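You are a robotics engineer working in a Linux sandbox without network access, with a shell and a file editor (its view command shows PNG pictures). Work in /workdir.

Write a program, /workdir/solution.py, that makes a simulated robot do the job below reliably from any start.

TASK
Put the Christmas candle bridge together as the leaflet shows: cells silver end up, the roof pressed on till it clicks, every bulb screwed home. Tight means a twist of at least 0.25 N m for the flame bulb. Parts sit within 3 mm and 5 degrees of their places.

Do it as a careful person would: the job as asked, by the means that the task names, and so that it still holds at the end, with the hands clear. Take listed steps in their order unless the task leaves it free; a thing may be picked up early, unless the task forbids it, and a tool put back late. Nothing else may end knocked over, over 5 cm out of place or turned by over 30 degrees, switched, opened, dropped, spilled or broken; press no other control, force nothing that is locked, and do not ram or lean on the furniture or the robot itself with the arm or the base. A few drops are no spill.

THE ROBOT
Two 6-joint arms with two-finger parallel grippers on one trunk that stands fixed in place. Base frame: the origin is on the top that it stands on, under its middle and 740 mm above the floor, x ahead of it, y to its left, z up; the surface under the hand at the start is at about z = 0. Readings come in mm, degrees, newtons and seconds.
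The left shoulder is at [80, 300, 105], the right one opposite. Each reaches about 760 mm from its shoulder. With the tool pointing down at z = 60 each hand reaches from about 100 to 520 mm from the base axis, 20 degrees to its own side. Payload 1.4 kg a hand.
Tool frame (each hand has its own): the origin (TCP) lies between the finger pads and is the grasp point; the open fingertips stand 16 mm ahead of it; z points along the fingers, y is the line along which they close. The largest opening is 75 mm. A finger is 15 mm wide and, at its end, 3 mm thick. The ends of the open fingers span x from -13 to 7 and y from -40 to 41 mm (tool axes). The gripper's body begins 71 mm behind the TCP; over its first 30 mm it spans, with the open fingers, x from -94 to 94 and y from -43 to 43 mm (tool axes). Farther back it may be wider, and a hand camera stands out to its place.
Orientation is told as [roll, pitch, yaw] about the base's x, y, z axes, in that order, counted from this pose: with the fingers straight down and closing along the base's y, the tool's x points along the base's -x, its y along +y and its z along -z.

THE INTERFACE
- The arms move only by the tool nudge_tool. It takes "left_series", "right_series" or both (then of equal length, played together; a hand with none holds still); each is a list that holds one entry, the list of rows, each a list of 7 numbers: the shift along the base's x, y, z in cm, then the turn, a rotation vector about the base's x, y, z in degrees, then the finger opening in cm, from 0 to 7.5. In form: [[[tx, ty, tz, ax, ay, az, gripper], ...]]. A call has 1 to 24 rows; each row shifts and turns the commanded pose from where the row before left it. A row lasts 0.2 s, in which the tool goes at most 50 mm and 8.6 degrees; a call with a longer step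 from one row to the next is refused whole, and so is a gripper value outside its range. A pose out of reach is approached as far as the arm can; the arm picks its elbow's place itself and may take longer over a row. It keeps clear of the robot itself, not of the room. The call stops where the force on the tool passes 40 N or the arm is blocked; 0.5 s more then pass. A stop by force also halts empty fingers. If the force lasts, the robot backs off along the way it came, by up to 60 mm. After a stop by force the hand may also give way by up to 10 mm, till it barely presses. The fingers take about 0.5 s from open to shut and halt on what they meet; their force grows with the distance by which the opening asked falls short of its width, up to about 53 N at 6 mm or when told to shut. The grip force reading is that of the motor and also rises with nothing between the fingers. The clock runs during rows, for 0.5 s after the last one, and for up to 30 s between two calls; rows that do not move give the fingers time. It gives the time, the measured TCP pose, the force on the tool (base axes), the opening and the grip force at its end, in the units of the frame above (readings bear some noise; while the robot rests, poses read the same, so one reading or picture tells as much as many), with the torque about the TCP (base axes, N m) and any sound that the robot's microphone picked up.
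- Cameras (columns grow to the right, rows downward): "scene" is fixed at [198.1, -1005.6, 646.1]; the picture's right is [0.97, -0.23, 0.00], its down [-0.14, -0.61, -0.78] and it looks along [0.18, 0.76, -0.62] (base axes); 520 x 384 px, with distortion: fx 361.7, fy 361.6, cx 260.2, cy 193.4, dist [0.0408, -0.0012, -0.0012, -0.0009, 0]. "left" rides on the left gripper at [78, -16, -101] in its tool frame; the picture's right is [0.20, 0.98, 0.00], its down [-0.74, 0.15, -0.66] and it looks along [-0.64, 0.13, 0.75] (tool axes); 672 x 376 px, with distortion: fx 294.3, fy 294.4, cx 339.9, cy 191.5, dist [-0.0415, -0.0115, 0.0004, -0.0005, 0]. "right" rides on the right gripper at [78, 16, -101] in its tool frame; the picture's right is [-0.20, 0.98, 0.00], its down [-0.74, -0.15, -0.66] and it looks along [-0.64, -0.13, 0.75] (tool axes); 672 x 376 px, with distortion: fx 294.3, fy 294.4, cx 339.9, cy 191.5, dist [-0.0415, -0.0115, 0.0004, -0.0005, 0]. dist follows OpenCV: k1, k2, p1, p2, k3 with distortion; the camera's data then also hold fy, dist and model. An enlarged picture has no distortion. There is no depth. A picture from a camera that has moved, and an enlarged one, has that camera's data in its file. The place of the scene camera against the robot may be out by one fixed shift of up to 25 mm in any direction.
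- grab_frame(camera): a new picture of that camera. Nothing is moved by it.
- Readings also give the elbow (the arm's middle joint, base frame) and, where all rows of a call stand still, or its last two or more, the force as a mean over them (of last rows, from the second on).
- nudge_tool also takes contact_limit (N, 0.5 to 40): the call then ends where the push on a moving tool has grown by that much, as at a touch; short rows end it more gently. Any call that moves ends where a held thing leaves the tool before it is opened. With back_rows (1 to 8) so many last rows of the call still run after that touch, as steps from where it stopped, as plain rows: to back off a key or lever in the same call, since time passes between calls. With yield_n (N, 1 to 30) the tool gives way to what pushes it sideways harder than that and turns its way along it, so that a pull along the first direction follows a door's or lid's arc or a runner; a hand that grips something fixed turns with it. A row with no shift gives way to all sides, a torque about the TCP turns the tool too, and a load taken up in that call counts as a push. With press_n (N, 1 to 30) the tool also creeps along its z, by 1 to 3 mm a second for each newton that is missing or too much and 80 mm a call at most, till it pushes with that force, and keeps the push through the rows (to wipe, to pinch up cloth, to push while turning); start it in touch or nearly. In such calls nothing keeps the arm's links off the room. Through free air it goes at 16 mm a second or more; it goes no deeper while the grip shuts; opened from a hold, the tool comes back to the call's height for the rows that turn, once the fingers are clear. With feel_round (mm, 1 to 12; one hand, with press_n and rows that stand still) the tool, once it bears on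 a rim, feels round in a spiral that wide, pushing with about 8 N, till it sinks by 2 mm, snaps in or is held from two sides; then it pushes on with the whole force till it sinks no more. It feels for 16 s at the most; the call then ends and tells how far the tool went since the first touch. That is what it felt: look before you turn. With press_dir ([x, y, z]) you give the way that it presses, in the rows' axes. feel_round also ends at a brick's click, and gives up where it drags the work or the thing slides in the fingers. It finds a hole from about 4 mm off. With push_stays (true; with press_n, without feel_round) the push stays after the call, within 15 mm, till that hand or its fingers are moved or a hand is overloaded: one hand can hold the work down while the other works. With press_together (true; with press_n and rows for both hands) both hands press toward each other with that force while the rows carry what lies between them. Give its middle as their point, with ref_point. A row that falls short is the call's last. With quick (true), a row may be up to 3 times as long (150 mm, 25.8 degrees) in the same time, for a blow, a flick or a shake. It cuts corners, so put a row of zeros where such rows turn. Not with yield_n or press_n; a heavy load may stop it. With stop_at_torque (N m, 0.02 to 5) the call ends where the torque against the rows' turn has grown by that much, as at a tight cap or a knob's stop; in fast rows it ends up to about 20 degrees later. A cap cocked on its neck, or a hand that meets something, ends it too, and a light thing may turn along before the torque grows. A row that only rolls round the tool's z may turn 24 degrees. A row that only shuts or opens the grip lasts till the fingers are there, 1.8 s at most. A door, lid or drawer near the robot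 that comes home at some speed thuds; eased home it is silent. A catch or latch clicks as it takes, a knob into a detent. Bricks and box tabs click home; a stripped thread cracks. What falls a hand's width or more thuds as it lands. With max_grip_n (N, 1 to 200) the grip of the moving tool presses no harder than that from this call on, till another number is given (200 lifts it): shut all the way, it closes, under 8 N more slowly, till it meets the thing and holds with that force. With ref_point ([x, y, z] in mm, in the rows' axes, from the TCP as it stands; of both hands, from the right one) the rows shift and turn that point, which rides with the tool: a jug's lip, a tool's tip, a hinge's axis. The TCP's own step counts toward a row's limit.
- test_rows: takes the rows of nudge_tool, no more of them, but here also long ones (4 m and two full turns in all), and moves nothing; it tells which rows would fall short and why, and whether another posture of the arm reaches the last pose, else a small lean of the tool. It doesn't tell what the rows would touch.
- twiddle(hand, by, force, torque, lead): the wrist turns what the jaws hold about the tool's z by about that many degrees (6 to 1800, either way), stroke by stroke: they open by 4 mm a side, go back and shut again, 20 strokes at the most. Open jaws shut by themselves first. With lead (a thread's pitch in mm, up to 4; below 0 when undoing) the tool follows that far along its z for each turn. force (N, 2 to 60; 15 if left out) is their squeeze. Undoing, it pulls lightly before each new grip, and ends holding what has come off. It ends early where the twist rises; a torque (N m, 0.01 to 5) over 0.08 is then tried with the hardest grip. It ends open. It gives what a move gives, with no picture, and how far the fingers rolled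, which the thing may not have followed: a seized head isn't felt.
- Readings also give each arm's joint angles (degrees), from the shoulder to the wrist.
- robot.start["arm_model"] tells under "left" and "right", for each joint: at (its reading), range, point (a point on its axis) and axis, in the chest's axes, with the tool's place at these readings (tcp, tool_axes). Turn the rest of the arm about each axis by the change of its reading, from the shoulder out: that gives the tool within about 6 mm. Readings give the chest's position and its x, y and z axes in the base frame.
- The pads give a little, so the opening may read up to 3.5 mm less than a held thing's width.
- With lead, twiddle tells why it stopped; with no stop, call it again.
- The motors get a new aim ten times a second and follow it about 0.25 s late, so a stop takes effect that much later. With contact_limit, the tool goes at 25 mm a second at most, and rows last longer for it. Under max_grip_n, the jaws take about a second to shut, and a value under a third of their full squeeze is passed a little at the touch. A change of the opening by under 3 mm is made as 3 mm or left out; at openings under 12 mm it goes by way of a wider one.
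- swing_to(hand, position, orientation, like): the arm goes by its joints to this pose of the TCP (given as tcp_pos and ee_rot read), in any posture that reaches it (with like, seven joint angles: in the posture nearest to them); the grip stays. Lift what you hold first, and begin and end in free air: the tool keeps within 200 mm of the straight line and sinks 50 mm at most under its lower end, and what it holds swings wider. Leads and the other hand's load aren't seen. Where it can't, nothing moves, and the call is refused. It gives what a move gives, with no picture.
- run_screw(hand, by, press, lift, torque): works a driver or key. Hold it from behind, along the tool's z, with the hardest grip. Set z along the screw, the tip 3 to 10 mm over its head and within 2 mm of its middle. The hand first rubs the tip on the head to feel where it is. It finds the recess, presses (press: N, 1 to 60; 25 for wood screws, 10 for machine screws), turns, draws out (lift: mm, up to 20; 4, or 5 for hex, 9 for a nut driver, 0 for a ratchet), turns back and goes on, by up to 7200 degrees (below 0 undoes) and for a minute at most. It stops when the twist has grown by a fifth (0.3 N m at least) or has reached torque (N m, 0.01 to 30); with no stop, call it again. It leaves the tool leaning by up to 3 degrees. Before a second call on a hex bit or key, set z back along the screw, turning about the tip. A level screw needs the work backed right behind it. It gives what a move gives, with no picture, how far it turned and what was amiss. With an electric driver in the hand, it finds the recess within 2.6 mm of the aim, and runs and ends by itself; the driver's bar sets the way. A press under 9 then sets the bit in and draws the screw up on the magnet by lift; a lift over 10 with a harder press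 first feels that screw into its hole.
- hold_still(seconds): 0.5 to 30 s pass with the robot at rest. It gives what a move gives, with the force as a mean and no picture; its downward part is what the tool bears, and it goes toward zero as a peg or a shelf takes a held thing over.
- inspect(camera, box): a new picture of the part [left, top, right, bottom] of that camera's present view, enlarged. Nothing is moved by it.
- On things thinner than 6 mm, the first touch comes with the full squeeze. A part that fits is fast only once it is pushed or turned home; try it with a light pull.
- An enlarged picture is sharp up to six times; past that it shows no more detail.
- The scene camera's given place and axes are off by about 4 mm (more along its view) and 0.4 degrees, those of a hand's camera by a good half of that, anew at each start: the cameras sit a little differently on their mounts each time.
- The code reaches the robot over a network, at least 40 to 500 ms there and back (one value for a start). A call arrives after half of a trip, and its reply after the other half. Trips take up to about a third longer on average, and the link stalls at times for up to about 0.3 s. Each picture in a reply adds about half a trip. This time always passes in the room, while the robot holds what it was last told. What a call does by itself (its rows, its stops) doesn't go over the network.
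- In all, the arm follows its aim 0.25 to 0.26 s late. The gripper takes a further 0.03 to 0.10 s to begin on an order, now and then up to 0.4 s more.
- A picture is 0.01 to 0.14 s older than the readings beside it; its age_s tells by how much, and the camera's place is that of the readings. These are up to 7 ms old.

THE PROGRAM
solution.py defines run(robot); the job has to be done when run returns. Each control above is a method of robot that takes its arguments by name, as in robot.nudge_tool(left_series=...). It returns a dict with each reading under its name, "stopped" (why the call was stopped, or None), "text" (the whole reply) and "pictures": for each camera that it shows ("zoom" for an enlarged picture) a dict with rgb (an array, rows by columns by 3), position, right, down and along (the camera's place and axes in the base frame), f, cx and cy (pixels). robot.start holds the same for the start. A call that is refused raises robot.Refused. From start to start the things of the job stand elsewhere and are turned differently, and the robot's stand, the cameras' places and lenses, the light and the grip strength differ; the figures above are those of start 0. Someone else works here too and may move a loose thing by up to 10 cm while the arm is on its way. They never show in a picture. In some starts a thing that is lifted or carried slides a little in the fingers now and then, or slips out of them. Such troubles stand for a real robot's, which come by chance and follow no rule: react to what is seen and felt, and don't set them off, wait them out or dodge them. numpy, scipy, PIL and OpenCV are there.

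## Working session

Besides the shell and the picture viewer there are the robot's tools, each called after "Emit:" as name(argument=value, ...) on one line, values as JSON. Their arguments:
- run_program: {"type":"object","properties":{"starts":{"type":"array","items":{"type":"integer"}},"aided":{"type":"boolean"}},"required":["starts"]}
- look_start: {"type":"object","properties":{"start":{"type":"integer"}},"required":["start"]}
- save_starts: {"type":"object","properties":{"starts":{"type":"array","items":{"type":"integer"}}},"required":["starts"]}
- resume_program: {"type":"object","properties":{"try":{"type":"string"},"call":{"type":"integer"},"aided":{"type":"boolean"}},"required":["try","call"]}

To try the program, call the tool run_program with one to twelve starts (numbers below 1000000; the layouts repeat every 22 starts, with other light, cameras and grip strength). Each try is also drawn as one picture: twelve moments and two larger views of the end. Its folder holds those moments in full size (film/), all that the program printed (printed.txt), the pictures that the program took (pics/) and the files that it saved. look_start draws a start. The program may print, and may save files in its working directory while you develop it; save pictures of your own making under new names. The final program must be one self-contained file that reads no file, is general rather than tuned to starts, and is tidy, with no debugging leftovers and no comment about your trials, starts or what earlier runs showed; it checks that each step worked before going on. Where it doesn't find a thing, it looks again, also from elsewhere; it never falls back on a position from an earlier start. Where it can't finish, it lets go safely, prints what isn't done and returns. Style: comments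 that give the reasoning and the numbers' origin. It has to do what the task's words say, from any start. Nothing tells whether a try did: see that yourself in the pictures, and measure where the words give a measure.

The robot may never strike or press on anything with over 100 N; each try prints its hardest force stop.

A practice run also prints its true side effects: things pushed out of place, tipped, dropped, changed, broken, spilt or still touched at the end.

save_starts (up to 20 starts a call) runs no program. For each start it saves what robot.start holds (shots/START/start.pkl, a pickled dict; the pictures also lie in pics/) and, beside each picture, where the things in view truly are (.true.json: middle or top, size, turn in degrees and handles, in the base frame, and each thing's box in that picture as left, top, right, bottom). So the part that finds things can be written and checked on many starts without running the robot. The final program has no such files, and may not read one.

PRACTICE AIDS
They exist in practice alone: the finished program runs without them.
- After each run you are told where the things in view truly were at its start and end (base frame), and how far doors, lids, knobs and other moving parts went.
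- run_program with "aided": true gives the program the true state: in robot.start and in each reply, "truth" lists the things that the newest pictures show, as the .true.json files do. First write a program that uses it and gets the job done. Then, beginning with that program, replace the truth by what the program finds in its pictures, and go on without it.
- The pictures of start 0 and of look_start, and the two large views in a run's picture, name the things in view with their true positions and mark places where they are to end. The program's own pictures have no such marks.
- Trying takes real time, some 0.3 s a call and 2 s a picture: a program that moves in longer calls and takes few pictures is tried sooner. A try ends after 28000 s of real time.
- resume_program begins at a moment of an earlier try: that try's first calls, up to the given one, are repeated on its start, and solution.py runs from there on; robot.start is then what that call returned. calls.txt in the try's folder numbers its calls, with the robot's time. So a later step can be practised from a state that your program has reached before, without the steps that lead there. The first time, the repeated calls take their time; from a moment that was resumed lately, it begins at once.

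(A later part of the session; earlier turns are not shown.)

```bash
cd /workdir && ls src tmp | head -120 && wc -l src/*
```

```text
src:
a_base.py
b_track.py
c_things.py
d_belief.py
e_room.py
f_move.py
g_scene.py
h_crew.py
i_plan.py
j_hand.py
k_fit.py
l_job.py
z_run.txt

tmp:
a.png
a1.png
a2.png
all.sh
as1.py
as2.py
as3.py
b.png
blk.py
body.py
body10.py
body11.py
body2.py
body3.py
body4.py
body5.py
body6.py
body7.py
body8.py
body9.py
bridges.pkl
bulbs.py
c.png
cal1.py
cal2.py
cal3.py
cal4.py
cal5.py
cal6.py
calls.py
chk.py
close.py
cmp.py
collect.py
d1.py
d2.py
d3.py
d4.py
dbg.py
dry.py
dry2.py
dry3.py
dv.sh
e1.py
e2.py
e3.py
e4.py
e50.py
e51.py
e52.py
e53.py
e54.py
ed.py
ekf1.py
ekf2.py
endv.py
far.py
far1.py
far2.py
far3.py
fb.py
feet.py
fing.py
fing2.py
fit0.py
fit16.pkl
fit6.pkl
fit7.pkl
fric.py
fric_a.py
fric_b.py
fz.py
glob1.py
glob2.py
heard.py
heel.py
hold.py
hold2.py
hooks.py
j1.py
j2.py
j3.py
j4.py
j5.py
l20.py
leaf.pkl
leaf.py
leans.py
m1.py
m2.py
m3.py
m4.py
m5.py
m6.py
main.py
main_roof.py
mainr.py
mem.txt
mkstates.py
mv.py
nf.py
o1.txt
o2.txt
obs.pkl
   195 src/a_base.py
   377 src/b_track.py
   120 src/c_things.py
   143 src/d_belief.py
   152 src/e_room.py
   220 src/f_move.py
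   282 src/g_scene.py
   243 src/h_crew.py
   241 src/i_plan.py
   178 src/j_hand.py
   258 src/k_fit.py
   150 src/l_job.py
    12 src/z_run.txt
  2571 total
```

View /workdir/runs/045_start218/film.png

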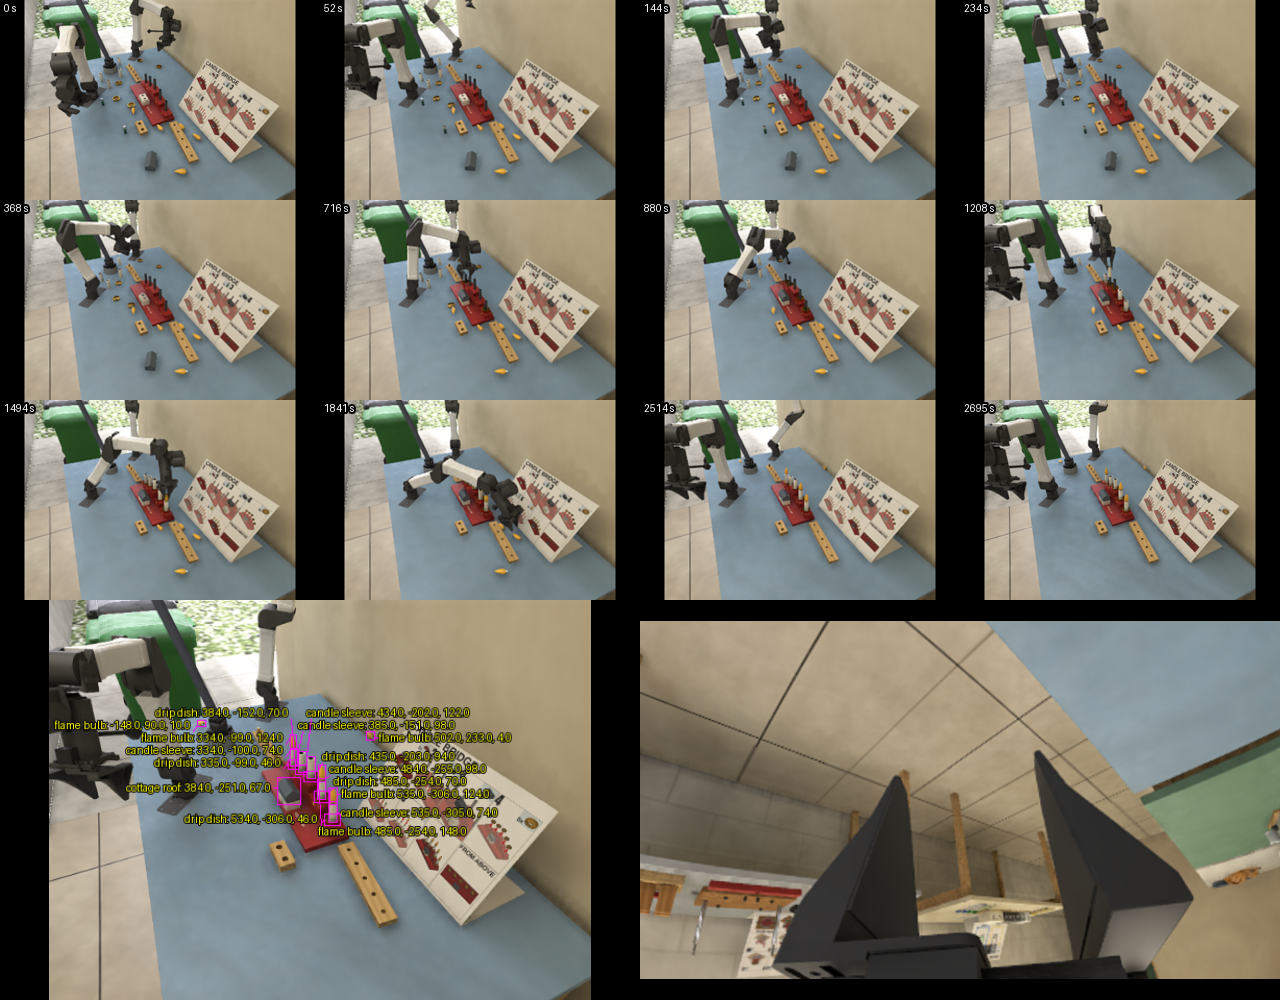

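View /workdir/runs/045_start217/film.png

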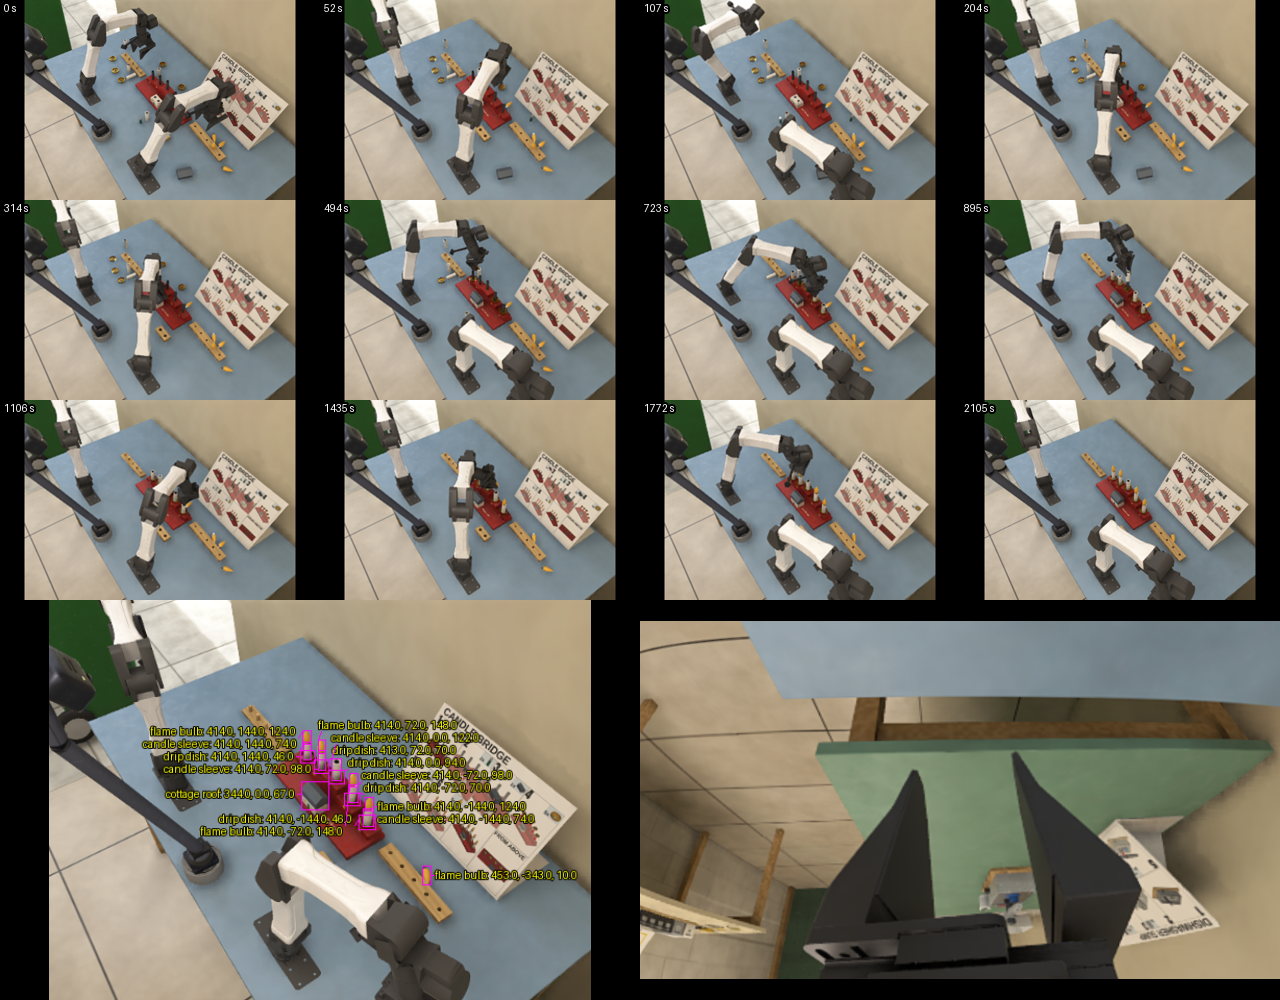

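```bash
cd /workdir && cat src/l_job.py src/z_run.txt src/j_hand.py
```

```text
# ---------------------------------------------------------------- the job

class Job(Fitter):
    """Works through the goals. Whatever goes wrong, it frees its hands, looks at how things stand, and goes on from there."""

    def __init__(self, robot):
        super().__init__(robot)
        self.done, self.wanted = set(), None
        # An odd picture or posture may also leave a sum without an answer; that is dealt with like any other trouble.
        self.faults = (Trouble, robot.Refused, ArithmeticError, ValueError, IndexError, cv2.error)

    def open_goals(self):
        return [goal for goal in GOALS if goal not in self.done or goal.kind is ROOF and not self.clicked()]

    def plan(self, goal):
        """What to take next and how: a part for this goal, or else one that lies on or close beside such a part."""
        if not self.loose(goal.kind):
            self.wants = np.ones(len(self.grid))
            self.search(most=25)
        things = [t for t in self.loose(goal.kind) if t is self.parts.get(goal)] or self.loose(goal.kind)
        free = [t for t in things if not self.blockers(t)]
        if free:
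            taking, stations = self.choose(free, goal)
            if taking[0] < np.inf:
                return taking[1:], stations

        def apart(other):
            return min(norm(apply(other.T, other.kind.centre) - apply(t.T, t.kind.centre)) for t in things)

        beside = sorted((t for kind in PARTS for t in self.loose(kind) if things and 0 < apart(t) < 80), key=apart)
        for other in [b for t in things for b in self.blockers(t)] + beside:
            if not self.blockers(other):
                taking, stations = self.choose([other], [g for g in GOALS if g.kind is other.kind][-1], at_once=False)
                if taking[0] < np.inf:
                    return taking[1:], stations
        self.dead_ends += 1
        for thing in things:  # it may only seem so because it was seen from afar
            X = apply(thing.T, thing.kind.centre)
            hand = min(self.hands, key=lambda h: norm(X - h.foot))
            self.look_at(hand, X)
            if thing in self.things:
                self.peer(hand, thing)
        raise Trouble(f"no {goal.kind.name} can be reached")

    def fetch(self, goal):
        """Take a part so that it can be fitted, by way of the table if need be. Returns the hand that holds it."""
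        for _ in range(8):
            (hand, thing, hold, part, tool), stations = self.plan(goal)
            self.wanted = thing
            self.take(hand, thing, hold, part, tool)
            self.parts.pop(goal, None)
            grips = inv(thing.grip)[None]
            at_once = self.fitting(hand, hold, goal, grips)[0].min() if thing.kind is goal.kind else np.inf
            if self.engaged(hand, goal) or stations is None and at_once < 10:
                return hand
            cost, tools = self.laying(hand, hold, stations or self.way_stations(goal), grips)
            if at_once < cost.min(initial=40):
                return hand
            if cost.min(initial=np.inf) < np.inf:
                self.lay(hand, tools[np.unravel_index(cost.argmin(), cost.shape)])
            else:
                self.put_aside(hand)
        raise Trouble(f"no good hold on a {goal.kind.name}")

    def attempt(self, goal):
        """One go at a goal, from whatever state the last one has left."""
        if goal.kind is ROOF and self.seated(goal) and not self.clicked():
            self.set_free(self.parts[goal], self.where(self.parts[goal]), 1.5, 2)
        if not self.seated(goal):
            hand = self.fetch(goal)
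            if not self.engaged(hand, goal):
                self.thread(hand, goal)
            if goal.kind is not BULB:
                self.push_home(hand, goal)
            self.let_go(hand, goal)
            if not self.seated(goal):
                raise Trouble("it does not sit in its place")
        if goal.kind is ROOF and not self.clicked():
            raise Trouble("its catch does not hold")
        if goal.kind is BULB:
            self.wanted = self.parts[goal]
            self.screw(goal)

    def free(self, hand, goal):
        """Bring a hand up out of the work, and put down what it holds. A part that has left it may have fallen into its seat."""
        thing, opening = hand.load, hand.reading("finger_gap")
        if thing is None:
            if hand.opening == 0 and opening > 3:
                hand.set_opening(min(opening + 11, 75))
            self.lift(hand, RISE * (hand.tool()[2, 3] < 200))
            return
        x, y, z = self.offset(hand, goal)[:3, 3]
        at_seat = thing.kind is goal.kind and math.hypot(x, y) < 15
        if opening > 3:
            self.lift(hand, max(goal.rise - z, 10) if at_seat else RISE)
            self.put_aside(hand)
        elif at_seat:
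            self.let_go(hand, goal)
        else:
            hand.load = None
            self.forget(thing)

    def recover(self, goal):
        """After a trouble. A part that has thwarted three tries is perhaps not what or where it seems, and is sought anew."""
        thing, self.wanted = self.wanted, None
        if thing:
            thing.failures += 1
        for hand in [h for h in self.hands if h not in self.parked]:
            spot = hand.tool()[:3, 3]
            self.free(hand, goal)
            if thing and thing.failures >= 3 and thing.place is None and thing not in self.parts.values():
                self.forget(thing)
            self.search(spot, least=1, most=6)

    def achieve(self, goal):
        """Go at a goal until it is met; false after twelve goes, or when even the most daring ways lead nowhere."""
        troubled, self.dead_ends = False, 0
        for _ in range(12):
            if self.dead_ends > 4:
                break
            try:
                if troubled:
                    self.recover(goal)
                self.attempt(goal)
                return True
            except self.faults as why:
                print(f"{goal.name}: {why}")
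                troubled = True
        return False

    def work(self):
        self.survey()
        while self.open_goals():
            goal = self.open_goals()[0]
            if not self.achieve(goal):
                break
            self.done.add(goal)

    def leave(self):
        """Put down whatever is held, and take the hands away."""
        for hand in self.hands:
            for _ in range(3):
                with contextlib.suppress(*self.faults):
                    if self.open_goals() and self.grid is not None and hand not in self.parked:
                        self.free(hand, self.open_goals()[0])
                    if hand.parking is not None:
                        self.park(hand)
                    break


def run(robot):
    """Do the job; whatever becomes of it, end with empty hands clear of the work, and tell what is left."""
    job = Job(robot)
    try:
        job.work()
    except job.faults as why:
        print(why)
    job.leave()
    left = [goal.name for goal in job.open_goals()]
    print("Not done: " + ", ".join(left) if left else "The candle bridge is put together.")


# ---------------------------------------------------------------- taking a part and putting it down

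def in_axes(cov, R):
    """The covariance of a pose, told in axes in which its present axes are R."""
    B = np.kron(np.eye(2), R)
    return B @ cov @ B.T


def sliding(thing, shift, turn, across=0.35):
    """The covariance of a held part's pose after it has slid and turned along the pads by about so much, and less across."""
    arm = -thing.grip[:3, :3] @ thing.hold.point
    turns = np.array([EX * across, EY, EZ * across]) * turn * DEG
    if thing.kind is not ROOF:
        turns = turns - np.outer(turns @ thing.grip[:3, 2], thing.grip[:3, 2])
    steps = np.vstack([np.c_[np.diag([shift, across * shift, shift]), np.zeros((3, 3))], np.c_[cross(turns, arm), turns]])
    return steps.T @ steps + spread(0.01, 0.01)


class Handler(Planner):
    """Takes parts, watches them in the hand, and lets them go."""
    SHORT = 7.0  # a long move dips by some millimetres before it ends, so it stops this far above anything that it could catch on

    def straight(self, hand, *goals):
        """Move the tool along straight lines through these poses."""
        Q = np.vstack([hand.line(a, b) for a, b in zip((hand.tool(), *goals), goals)])
        if hand.leeway(Q).min() < min(hand.leeway(hand.q), 0):
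            raise Trouble("the way is out of reach")
        self.parked.discard(hand)
        stop = hand.follow(Q, 30)
        if stop:
            raise Trouble(f"the {hand.hand} hand was stopped: {stop}")

    def lift(self, hand, height=RISE):
        """Go straight up by this much; from where a joint is at its end, the shoulder alone does the rest."""
        goal = shifted(hand.tool(), height * EZ)
        Q = hand.line(hand.tool(), goal, 3)
        Q = np.vstack([hand.q, Q[np.cumprod(hand.leeway(Q) > min(hand.leeway(hand.q), 0.7 * DEG)) > 0]])
        T = hand.tool(Q[-1])
        hand.follow(np.vstack([Q, Q[-1] + hand.swing(T, goal[2, 3] - T[2, 3])[0]]), 30)

    def close_up(self, hand, thing):
        return self.enlarged(hand, apply(self.where(thing), thing.kind.centre), thing.kind.radius + 6)

    def peer(self, hand, thing):
        """Look closely at a loose thing. True if it is there."""
        pic = self.close_up(hand, thing)
        found = self.track(hand, pic, thing)
        if not found and thing.kind is BULB:  # from afar its two ends are easily taken for each other
            self.admit(hand, pic, [(BULB, turned(thing.T, EZ * math.pi, apply(thing.T, 26 * EZ)))], [thing])
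        return bool(found)

    def holds(self, hand, hold):
        """Whether the fingers stand as far apart as on a part; the pads give by up to 3.5 mm."""
        return -5 < hand.reading("finger_gap") - hold.width < 3

    def without_bridge(self, pic):
        """The picture with the edges of the bridge and its parts struck out, lest a held part's edges be fitted to them."""
        view = copy.copy(pic)
        view.covered = pic.covered.copy()
        radius = max(2, round(0.6 * pic.scale(pic.T[:3, 3] + 150 * pic.T[:3, 2])))
        for thing in [self.bridge, *self.placed()]:
            for u, v in edge_points(pic, thing.kind.on_bridge, self.where(thing), self.others(pic, thing), radius)[1]:
                cv2.circle(view.covered, (round(u), round(v)), radius, 1, -1)
        return view

    def watch(self, hand, pic):
        """Fit the part in the hand; it is taken to have slid only if the picture bears that out clearly. True if it was found."""
        thing, tool, pic = hand.load, hand.tool(), self.without_bridge(pic)
        straight, best = thing.kind in (CELL, SLEEVE), None
        across = 0.04 if straight else 0.35  # a straight wall stays flat on the pads
        # A straight part's sides fit however far it has slid along itself, so the fit is also begun from farther out; and from
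        # tipped poses, since the two edges of a rim are easily taken for each other.
        for shift, turn, out, tip, enough in ((0.15, 0.4, 0, 0, 1), (2.5, 6, 0, 0, 1), (6, 16, 0, 0, 0.8),
                                              *[(8, 12, out, 0, 0.8) for out in (8, 16) if straight],
                                              (2.5, 6, 0, 4, 0.9), (2.5, 6, 0, -4, 0.9)):
            if best is None or best[0].share < enough:
                S = in_axes(thing.grip_doubt + sliding(thing, shift, turn, across if shift > 1 else 0.35), tool[:3, :3])
                if tip:
                    near = apply(best[0].T, thing.kind.centre) + tool[:3, 0] * thing.hold.width / 2
                    fit = self.fit(pic, thing, S, turned(best[0].T, tool[:3, 1] * tip * DEG, near), widest=5)
                else:
                    fit = self.fit(pic, thing, S, self.where(thing) @ pose(-out * EZ) if out else None)
                if best is None or fit.share > best[0].share + 0.08 and fit.hits > best[0].hits + 5:
                    best = fit, S
        fit, S = best
        if fit.hits < 12 or fit.share < 0.55:
            return False
        thing.grip = inv(tool) @ fit.T
        thing.grip_doubt = in_axes(np.linalg.inv(np.linalg.inv(S) + fit.info), tool[:3, :3].T)
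        return True

    def check_load(self, hand):
        if hand.reading("finger_gap") < 3:
            raise Trouble(f"the {hand.load.kind.name} has left the fingers")

    def take(self, hand, thing, hold, part, tool):
        """Pick a thing up; `part` and `tool` are the poses, in its axes, that it and the tool have once the fingers are shut."""
        self.use(hand)
        skew = angle(part[:3, 2] * np.sign(part[2, 2]), EZ) if thing.kind is not ROOF else abs(yaw_of(part))
        hand.opening = min(hold.width + 12 + 25 * skew, 75)
        before = thing.T
        self.mishaps.append(before @ tool)  # until it has worked
        self.go(hand, hand.solve(hand.above(before @ tool, RISE)))
        seen = thing in self.look(hand)
        seen = thing in self.things and (self.peer(hand, thing) or seen)
        if not seen or thing not in self.things or norm(gap(before, thing.T)[:3]) > 8:
            raise Trouble(f"the {thing.kind.name} is not where it was")
        above, near, around = (hand.above(thing.T @ tool, z) for z in (RISE, self.SHORT, 1))
        if not self.room(hand, [thing]).clearance(hand.line(above, around), hand.balls()).min() > self.margin() - 1.1:
            raise Trouble(f"the way down to the {thing.kind.name} is not free")
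        try:
            self.straight(hand, above, near)
            self.peer(hand, thing)
            hand.settle(thing.T @ tool, 1.2)
        except Trouble:
            # Beside its own feet the robot may refuse the last millimetres; the pads may reach the part all the same.
            miss = gap(hand.tool(), thing.T @ tool)
            if not (hand.barred and norm(miss[:2]) < 5 and abs(miss[2]) < 13):
                raise
        hand.set_opening(0, hold.force)
        if not self.holds(hand, hold):
            self.belief.loosen(thing, 0.02 * first_doubt(thing.kind, thing.T))
            raise Trouble(f"the fingers did not close on the {thing.kind.name}")
        grip = inv(hand.tool()) @ thing.T @ part
        # The pads bring the part to their middle and turn it until it lies along them.
        point = apply(grip, hold.point)
        if hold.liked is not None:
            line = grip[:3, :3] @ (inv(part) @ tool)[:3, 1] if thing.kind is ROOF else EY - grip[:3, 2] * grip[1, 2]
            grip = turned(grip, rotvec(turn_between(unit(line), EY)), point)
        self.belief.remove(thing)
        thing.holder, thing.hold, thing.grip, hand.load = hand, hold, shifted(grip, -point[1] * EY), thing
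        thing.grip_doubt = sliding(thing, 1.0, 3)
        self.lift(hand)
        self.check_load(hand)
        if not self.watch(hand, self.close_up(hand, thing)):
            raise Trouble(f"the {thing.kind.name} does not sit in the fingers as it should")
        self.mishaps.pop()

    def set_free(self, thing, T, shift, turn):
        """The thing is loose again, at about T."""
        if thing.holder:
            thing.holder.load = None
        thing.T, thing.holder, thing.place, thing.misses = T, None, None, 0
        self.belief.add(thing, spread(shift, (turn, turn, turn if thing.kind is ROOF else 0.01), T[:3, :3]))

    def lay(self, hand, tool):
        """Put the part down on the table, where the tool has about this pose."""
        thing = hand.load
        self.go(hand, hand.solve(hand.above(tool, RISE)))
        self.check_load(hand)
        self.look(hand)
        margin = self.SHORT if self.watch(hand, self.close_up(hand, thing)) else 20
        balls = thing.kind.balls_at(tool @ thing.grip)
        if self.room(hand).distances(balls[None, :, :3], balls[:, 3]).min() < 5:
            raise Trouble("the spot is no longer free")
        balls = hand_balls(hand.sign, thing.hold.width)
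        low = min(lowest(thing.kind, tool @ thing.grip), (apply(tool, balls[:, :3])[:, 2] - balls[:, 3]).min())
        self.straight(hand, shifted(tool, (margin - low) * EZ))
        hand.press(3, int(margin))
        hand.set_opening(min(hand.reading("finger_gap") + 11, 75))
        self.set_free(thing, self.where(thing), 2.5, 4)
        self.lift(hand)
        self.look(hand)

    def put_aside(self, hand):
        """Put the part down on any free spot: in one of its rests if the hand can do that, else tilted as it is."""
        thing = hand.load
        T = self.where(thing)
        for drop in (0, 0, 5, 10, 20):
            poses = self.free_poses(thing.kind, [rest for rest, _ in thing.kind.rests] + [shifted(T, -lowest(thing.kind, T) * EZ)])
            tilted = np.min([np.abs(poses[:, 2, 2] - rest[2, 2]) for rest, _ in thing.kind.rests], 0) > 1e-6
            far = np.linalg.norm(poses[:, :3, 3] - T[:3, 3], axis=1) / 300
            cost, tools = self.laying(hand, thing.hold, (shifted(poses, drop * EZ), far + 8 * tilted), inv(thing.grip)[None])
            if cost.min() < np.inf:
                return self.lay(hand, tools[np.unravel_index(cost.argmin(), cost.shape)])
        raise Trouble(f"there is no spot for the {thing.kind.name}")
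```

```bash
cd /workdir && cat src/i_plan.py
```

```text
# ---------------------------------------------------------------- choosing how to take a part, and where to bring it

class Hold:
    """The ways to take a kind of part across one width, as poses of the tool in the part's axes.

    Each row brings a point of the pads to the part's axis, `height` above its foot; each column is that row on the part
    turned so that it looks the same. `liked` is the lean against the axis at which the hand's camera sees both the
    part's foot and where it goes; a hold without one only serves to move the part on the table."""

    def __init__(self, width, height, rows, force, liked=None, turns=36, cost=0.0):
        self.width, self.point, self.force, self.liked, self.cost = width, height * EZ, force, liked, cost
        self.grips = np.array([pose(self.point, R) @ pose(-np.array(pad, float)) for R, pad in rows])
        self.turns = pose(R=rot(np.outer(np.arange(turns) * 2 * math.pi / turns, EZ)))

    def tools(self, T, grips=None):
        """The tool's poses for the part at T, or at each of a stack of poses."""
        return T[..., None, None, :, :] @ self.turns @ (self.grips if grips is None else grips)[:, None]

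    def awkwardness(self, grips):
        if self.liked is None:
            return np.full(len(grips), np.inf)
        over = np.arctan2(-grips[:, 2, 0], -grips[:, 2, 2]) / DEG - self.liked
        return np.minimum((over / 25) ** 2, 5) + np.clip((over - 20) / 3, 0, 10)  # leaning more, it loses sight of the bridge


def from_above(pad, side=0.0):
    return [(tool_axes(side * DEG, lean * DEG), pad) for lean in np.arange(-30, 51, 5.0)]


def round_about(radius):
    """Rows at all leans, each as deep as lets the fingertip's corners stay 3.2 mm above the table that the part lies on."""
    rows = []
    for lean in np.arange(-140, 141, 5.0):
        lying_lean = abs(abs(lean) - 90) * DEG * (abs(lean) >= 40)
        beyond = (radius - 3.2 - 6 * math.sin(lying_lean)) / math.cos(lying_lean)
        rows.append((tool_axes(0.0, lean * DEG), (0.5, 0, 16 - max(beyond, 3))))
    return rows


def off_centre(shallower):
    """Rows for a bulb in a tight spot, with one finger close to the glass; shallower ones keep slanting jaws off the table."""
    return [(R, pad + y * EY + shallower * np.sign(R[0, 2]) * R[0])
            for R, pad in round_about(10.3) if abs(R[2, 2]) < 0.8 for y in (-3.5, 0, 3.5)]


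END_TO_END = [(rot(EX * side * math.pi / 2) @ rot(EZ * askew * DEG), (x, 0, 12)) for side in (-1, 1)
              for x, askew in ((-3.5, 0), (0, 0), (4, 0), (0, -8), (0, 8))]
# A bulb that lies against something leaves a gap beside its tip, but hard jaws squeeze that cone out, so it is the last resort.
HOLDS = {CELL: [Hold(14, 43, round_about(7), 25, 15), Hold(50, 25, END_TO_END, 10, turns=72, cost=3)],
         # Round the roof's length the jaws open too little to leave it without dragging it off its catch.
         ROOF: [Hold(42.4, 16, from_above((0, 0, 8), 90), 30, 0, turns=2),
                Hold(68.4, 19, from_above((0, 0, 8)), 30, turns=2, cost=3)],
         DISH: [Hold(41.8, 9, from_above((1, 0, 12.5)), 20, 15)],
         SLEEVE: [Hold(21.6, 45, round_about(10.8), 25, 35), Hold(21.6, 58, from_above((0.5, 0, 13)), 25, 30, cost=2),
                  Hold(61.5, 31, END_TO_END, 10, turns=72, cost=3)],
         BULB: [Hold(20.6, 24, round_about(10.3), 20, 50), Hold(54, 27, END_TO_END, 8, turns=72, cost=3),
                Hold(20, 33, off_centre(3.5), 15, cost=3), Hold(15, 43, off_centre(0), 7, cost=5)]}
SCREWING = Hold(20.6, 24, [(tool_axes(0.0, lean * DEG), (0.5, 0, 9)) for lean in np.arange(0, 46, 5.0)], 34)
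RISE = 35.0  # the hand comes straight down from this high, and leaves so


class Goal:
    """A part's place in the bridge's axes; `depth` is how far it slides onto or into its seat."""

    def __init__(self, name, kind, at, depth):
        self.name, self.kind, self.place, self.depth = name, kind, pose(at), depth
        self.rise = max(depth + 10, RISE)


# In the leaflet's order; the low posts come before the high ones, so that the hand never reaches past a taller candle.
GOALS = ([Goal(f"cell {k + 1}", CELL, hole - 33.8 * EZ, 33.8) for k, hole in enumerate(CELL_HOLES)]
         + [Goal("the roof", ROOF, COTTAGE + (LIP - 5.8) * EZ, 5.8)]
         + [Goal(f"{kind.name} {k + 1}", kind, STEPS[k] + z * EZ, depth)
            for kind, z, depth in ((DISH, 0, POST), (SLEEVE, 3, POST - 3), (BULB, POST - 9, 9)) for k in (0, 4, 1, 3, 2)])


class Planner(Crew):
    """Weighs holds and ways by one cost: 0 is easy, about 10 is barely possible."""
    DETOUR = 3.0  # what it costs to put a part down and take it again

    def __init__(self, robot):
        super().__init__(robot)
        self.mishaps = []  # the tool's poses at which taking a part has failed
        self.dead_ends = 0  # how often no way was found to a part for the present goal

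    def margin(self):
        """The least room round the hand. Where there is no other way it may brush a thing: its model is on the large side."""
        return 0.8 - 0.9 * self.dead_ends

    def effort(self, hand, tools, rise, opening, room=None, plumb=False):
        """The cost of bringing the tool down to each of these poses: joints near their ends, tight spots, and slanting jaws.

        At the bridge the way has to be `plumb`, even at the end of the arm's reach."""
        cost, heights = np.full(tools.shape[:-2], np.inf), np.linspace(0, rise, 3)[:, None, None]
        slant = np.abs(tools[..., 2, 1])
        which = np.nonzero((slant < 0.36 + 0.12 * self.dead_ends) & (tools[..., 2, 2] < 0.3))
        Q = hand.solve(shifted(tools[which], heights * EZ) if plumb else hand.above(tools[which], heights))
        leeway = hand.leeway(Q).min(0) / DEG
        ok = leeway > 2.5
        which, Q = tuple(i[ok] for i in which), Q[:, ok]
        cost[which] = (np.maximum(14 - leeway[ok], 0) / 6) ** 2 + (slant[which] / 0.12) ** 2
        if ok.any():
            checked = Q if room else Q[:1]
            clear = (room or Room(hand, [])).clearances(checked.reshape(-1, 6), hand_balls(hand.sign, opening))
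            clear = clear.reshape(len(checked), ok.sum(), -1).min(0)
            tight = np.maximum(np.r_[np.full(clear.shape[1] - 1, 9.0), 3.0] - clear, 0)
            cost[which] += np.where(clear.min(1) > self.margin(), ((tight / 4.5) ** 2).sum(1), np.inf)
        return cost

    def fitting(self, hand, hold, goal, grips=None):
        """The cost of fitting the part with each hold, and the tool's poses at the end of it."""
        grips = hold.grips if grips is None else grips
        tools = hold.tools(self.bridge.T @ goal.place, grips)
        effort = self.effort(hand, tools, goal.rise, hold.width + 8, self.room(hand), plumb=True)
        return effort + hold.awkwardness(grips)[:, None], tools

    def poses_of(self, thing, hold, skew=0.0):
        """The poses that a loose part may be taken to have, with its x axis down if it lies.

        With a skew, they are turned on the table: closing fingers turn a light part until it lies along them."""
        T, kind = thing.T, thing.kind
        if kind is not ROOF and T[2, 2] < 0.995:
            T = T @ pose(R=rot(EZ * math.atan2(-T[2, 1], -T[2, 0])))
        T = shifted(T, -min(lowest(kind, T), 0) * EZ)
        poses = [T]
        if kind is SLEEVE and T[2, 2] < 0.5:
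            poses.append(turned(T, T[:3, 0] * math.pi, apply(T, kind.centre)))
        if skew:
            poses = [turned(T, EZ * skew * side, apply(T, hold.point)) for T in poses for side in (-1, 1)
                     if hold.liked is not None and (kind is ROOF or T[2, 2] < 0.5)]
        return np.array(poses).reshape(-1, 4, 4)

    def blockers(self, thing):
        """The loose parts that lie on this one or lean over it."""
        balls = thing.kind.balls_at(thing.T)
        X = balls[:, :3] + np.array([10, 20, 35])[:, None, None] * EZ
        middle = apply(thing.T, thing.kind.centre)
        return [t for kind in PARTS for t in self.loose(kind) if t is not thing and apply(t.T, kind.centre)[2] > middle[2] + 3
                and Obstacles([(t.T @ T, half, r) for T, half, r in kind.prisms]).distances(X, balls[:, 3]).min() < -2.5]

    def free_poses(self, kind, rests):
        """Ninety ways for a part to lie on bare table in one of these rests, 45 mm from everything else."""
        X = self.grid[np.min([np.linalg.norm(self.grid - hand.foot, axis=1) for hand in self.hands], 0) < 480]
        X = X[(np.abs(apply(inv(self.site), X)[:, :2] - TABLE.mean(0)) < np.ptp(TABLE, axis=0) / 2 - 70).all(1)]
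        free = self.room(self.hands[0]).distances(X[:, None], np.zeros(1), 90).min(1)
        X, free = X[free > 45], free[free > 45]
        # Where both arms reach, a part can change hands; such spots are few, so they are drawn more often.
        odds = (free / 90) ** 2 * (1 + 12 * (np.max([np.linalg.norm(X - hand.foot, axis=1) for hand in self.hands], 0) < 520))
        poses = []
        for x, y, _ in self.rng.choice(X, 90, p=odds / odds.sum()):
            rest = rests[self.rng.integers(len(rests))]
            poses.append(on_table(x, y, self.rng.uniform(0, 2 * math.pi)) @ shifted(rest, -apply(rest, kind.centre) * (1, 1, 0)))
        return np.array(poses)

    def way_stations(self, goal):
        """Free poses on the table from which the goal can be served at once, and what that costs."""
        poses = self.free_poses(goal.kind, [rest for rest, _ in goal.kind.rests])
        fittings = [(hand, hold, self.fitting(hand, hold, goal)[0].min(1) + hold.cost)
                    for hand in self.hands for hold in HOLDS[goal.kind]]

        def onward(poses, checked):
            costs = [np.full(len(poses), np.inf)]
            for hand, hold, fitting in fittings:
                rows = fitting < fitting.min() + 4
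                if rows.any():
                    tools = hold.tools(poses, hold.grips[rows])[:, :, ::1 + 2 * (goal.kind is DISH)]
                    effort = self.effort(hand, tools, RISE, hold.width + 12, self.room(hand) if checked else None)
                    costs.append((effort.min(2) + fitting[rows]).min(1))
            return np.min(costs, 0)

        rough = onward(poses, False)
        poses = poses[rough < min(rough.min() + 3, 30)][:30]
        return poses, onward(poses, True)

    def laying(self, hand, hold, stations, grips):
        """The cost of going on by way of each station with each hold, and the tool's poses there."""
        poses, onward = stations
        tools = hold.tools(poses, grips)
        effort = self.effort(hand, shifted(tools, 2.5 * EZ), RISE, hold.width + 10, self.room(hand))  # it may drop the last bit
        return effort + onward[:, None, None] + self.DETOUR, tools

    def takings(self, things, afterwards, skew=0.0):
        """The best way to take one of the things: (cost, hand, thing, hold, the part's pose and the tool's in the thing's axes).

        afterwards(hand, hold, rows) gives the cost of going on with each of these rows of the hold."""
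        best = (np.inf,)
        for hand in self.hands:
            for hold in HOLDS[things[0].kind]:
                found = []
                for thing in things:
                    poses = self.poses_of(thing, hold, skew)
                    tools = hold.tools(poses)
                    opening = min(hold.width + 12 + 25 * skew, 75)
                    found.append((thing, poses, tools, self.effort(hand, tools, RISE, opening, self.room(hand, [thing]))))
                rows = np.any([np.isfinite(effort).any((0, 2)) for *_, effort in found], 0)
                later = np.full(len(rows), np.inf)
                if rows.any():
                    later[rows] = afterwards(hand, hold, rows)
                for thing, poses, tools, effort in found:
                    cost = effort + later[:, None] + hold.cost + (skew / (12 * DEG)) ** 2 + 0.3 * (hand in self.parked)
                    cost += thing.failures
                    for T in self.mishaps:  # so that what failed is tried another way, some 25 degrees or 15 mm off
                        cost += 3 * np.exp(-(((tools - T)[..., :3, :] / (0.6, 0.6, 0.6, 15)) ** 2).sum((-1, -2)))
                    if cost.size and cost.min() < best[0]:
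                        k = np.unravel_index(cost.argmin(), cost.shape)
                        best = (cost[k], hand, thing, hold, inv(thing.T) @ poses[k[0]], inv(thing.T) @ tools[k])
        return best

    def choose(self, things, goal, at_once=True):
        """The best way to take one of the things for this goal, at once or by way of the table; and the stations weighed."""
        best, stations = (np.inf,), None
        if at_once:
            best = self.takings(things, lambda hand, hold, rows: self.fitting(hand, hold, goal, hold.grips[rows])[0].min(1))
        for skew in np.radians([0, 12, 22, 32]):
            if best[0] < self.DETOUR + 2 + (skew / (12 * DEG)) ** 2:
                break
            stations = stations or self.way_stations(goal)
            other = self.takings(things, lambda hand, hold, rows: self.laying(hand, hold, stations, hold.grips[rows])[0]
                                 .min((0, 2), initial=np.inf), skew)
            best = min(best, other, key=lambda plan: plan[0])
        return best, stations

    def strokes(self, bulb, rise):
        """How to turn a bulb that stands in its socket: the hand, the row of SCREWING, its first column and the stroke's angle.

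        Over the higher posts the fingers cannot point straight down, so the leaning hand goes round the bulb."""
        best = (np.inf,)
        for hand in self.hands:
            tools = SCREWING.tools(self.where(bulb))
            effort = worst = self.effort(hand, tools, rise, SCREWING.width + 10, self.room(hand, [bulb]), plumb=True)
            for count in range(1, 16):
                worst = np.maximum(worst, np.roll(effort, count, 1))
                cost = 0.5 * worst + 40 / count + 0.3 * np.arange(len(effort))[:, None] + (hand in self.parked)
                cost += bulb.failures * self.rng.random(cost.shape)
                if cost.min() < best[0]:
                    best = (cost.min(), hand, *np.unravel_index(cost.argmin(), cost.shape), count * 10 * DEG)
        if len(best) == 1:
            raise Trouble("neither hand can turn the bulb")
        return best[1:]
```

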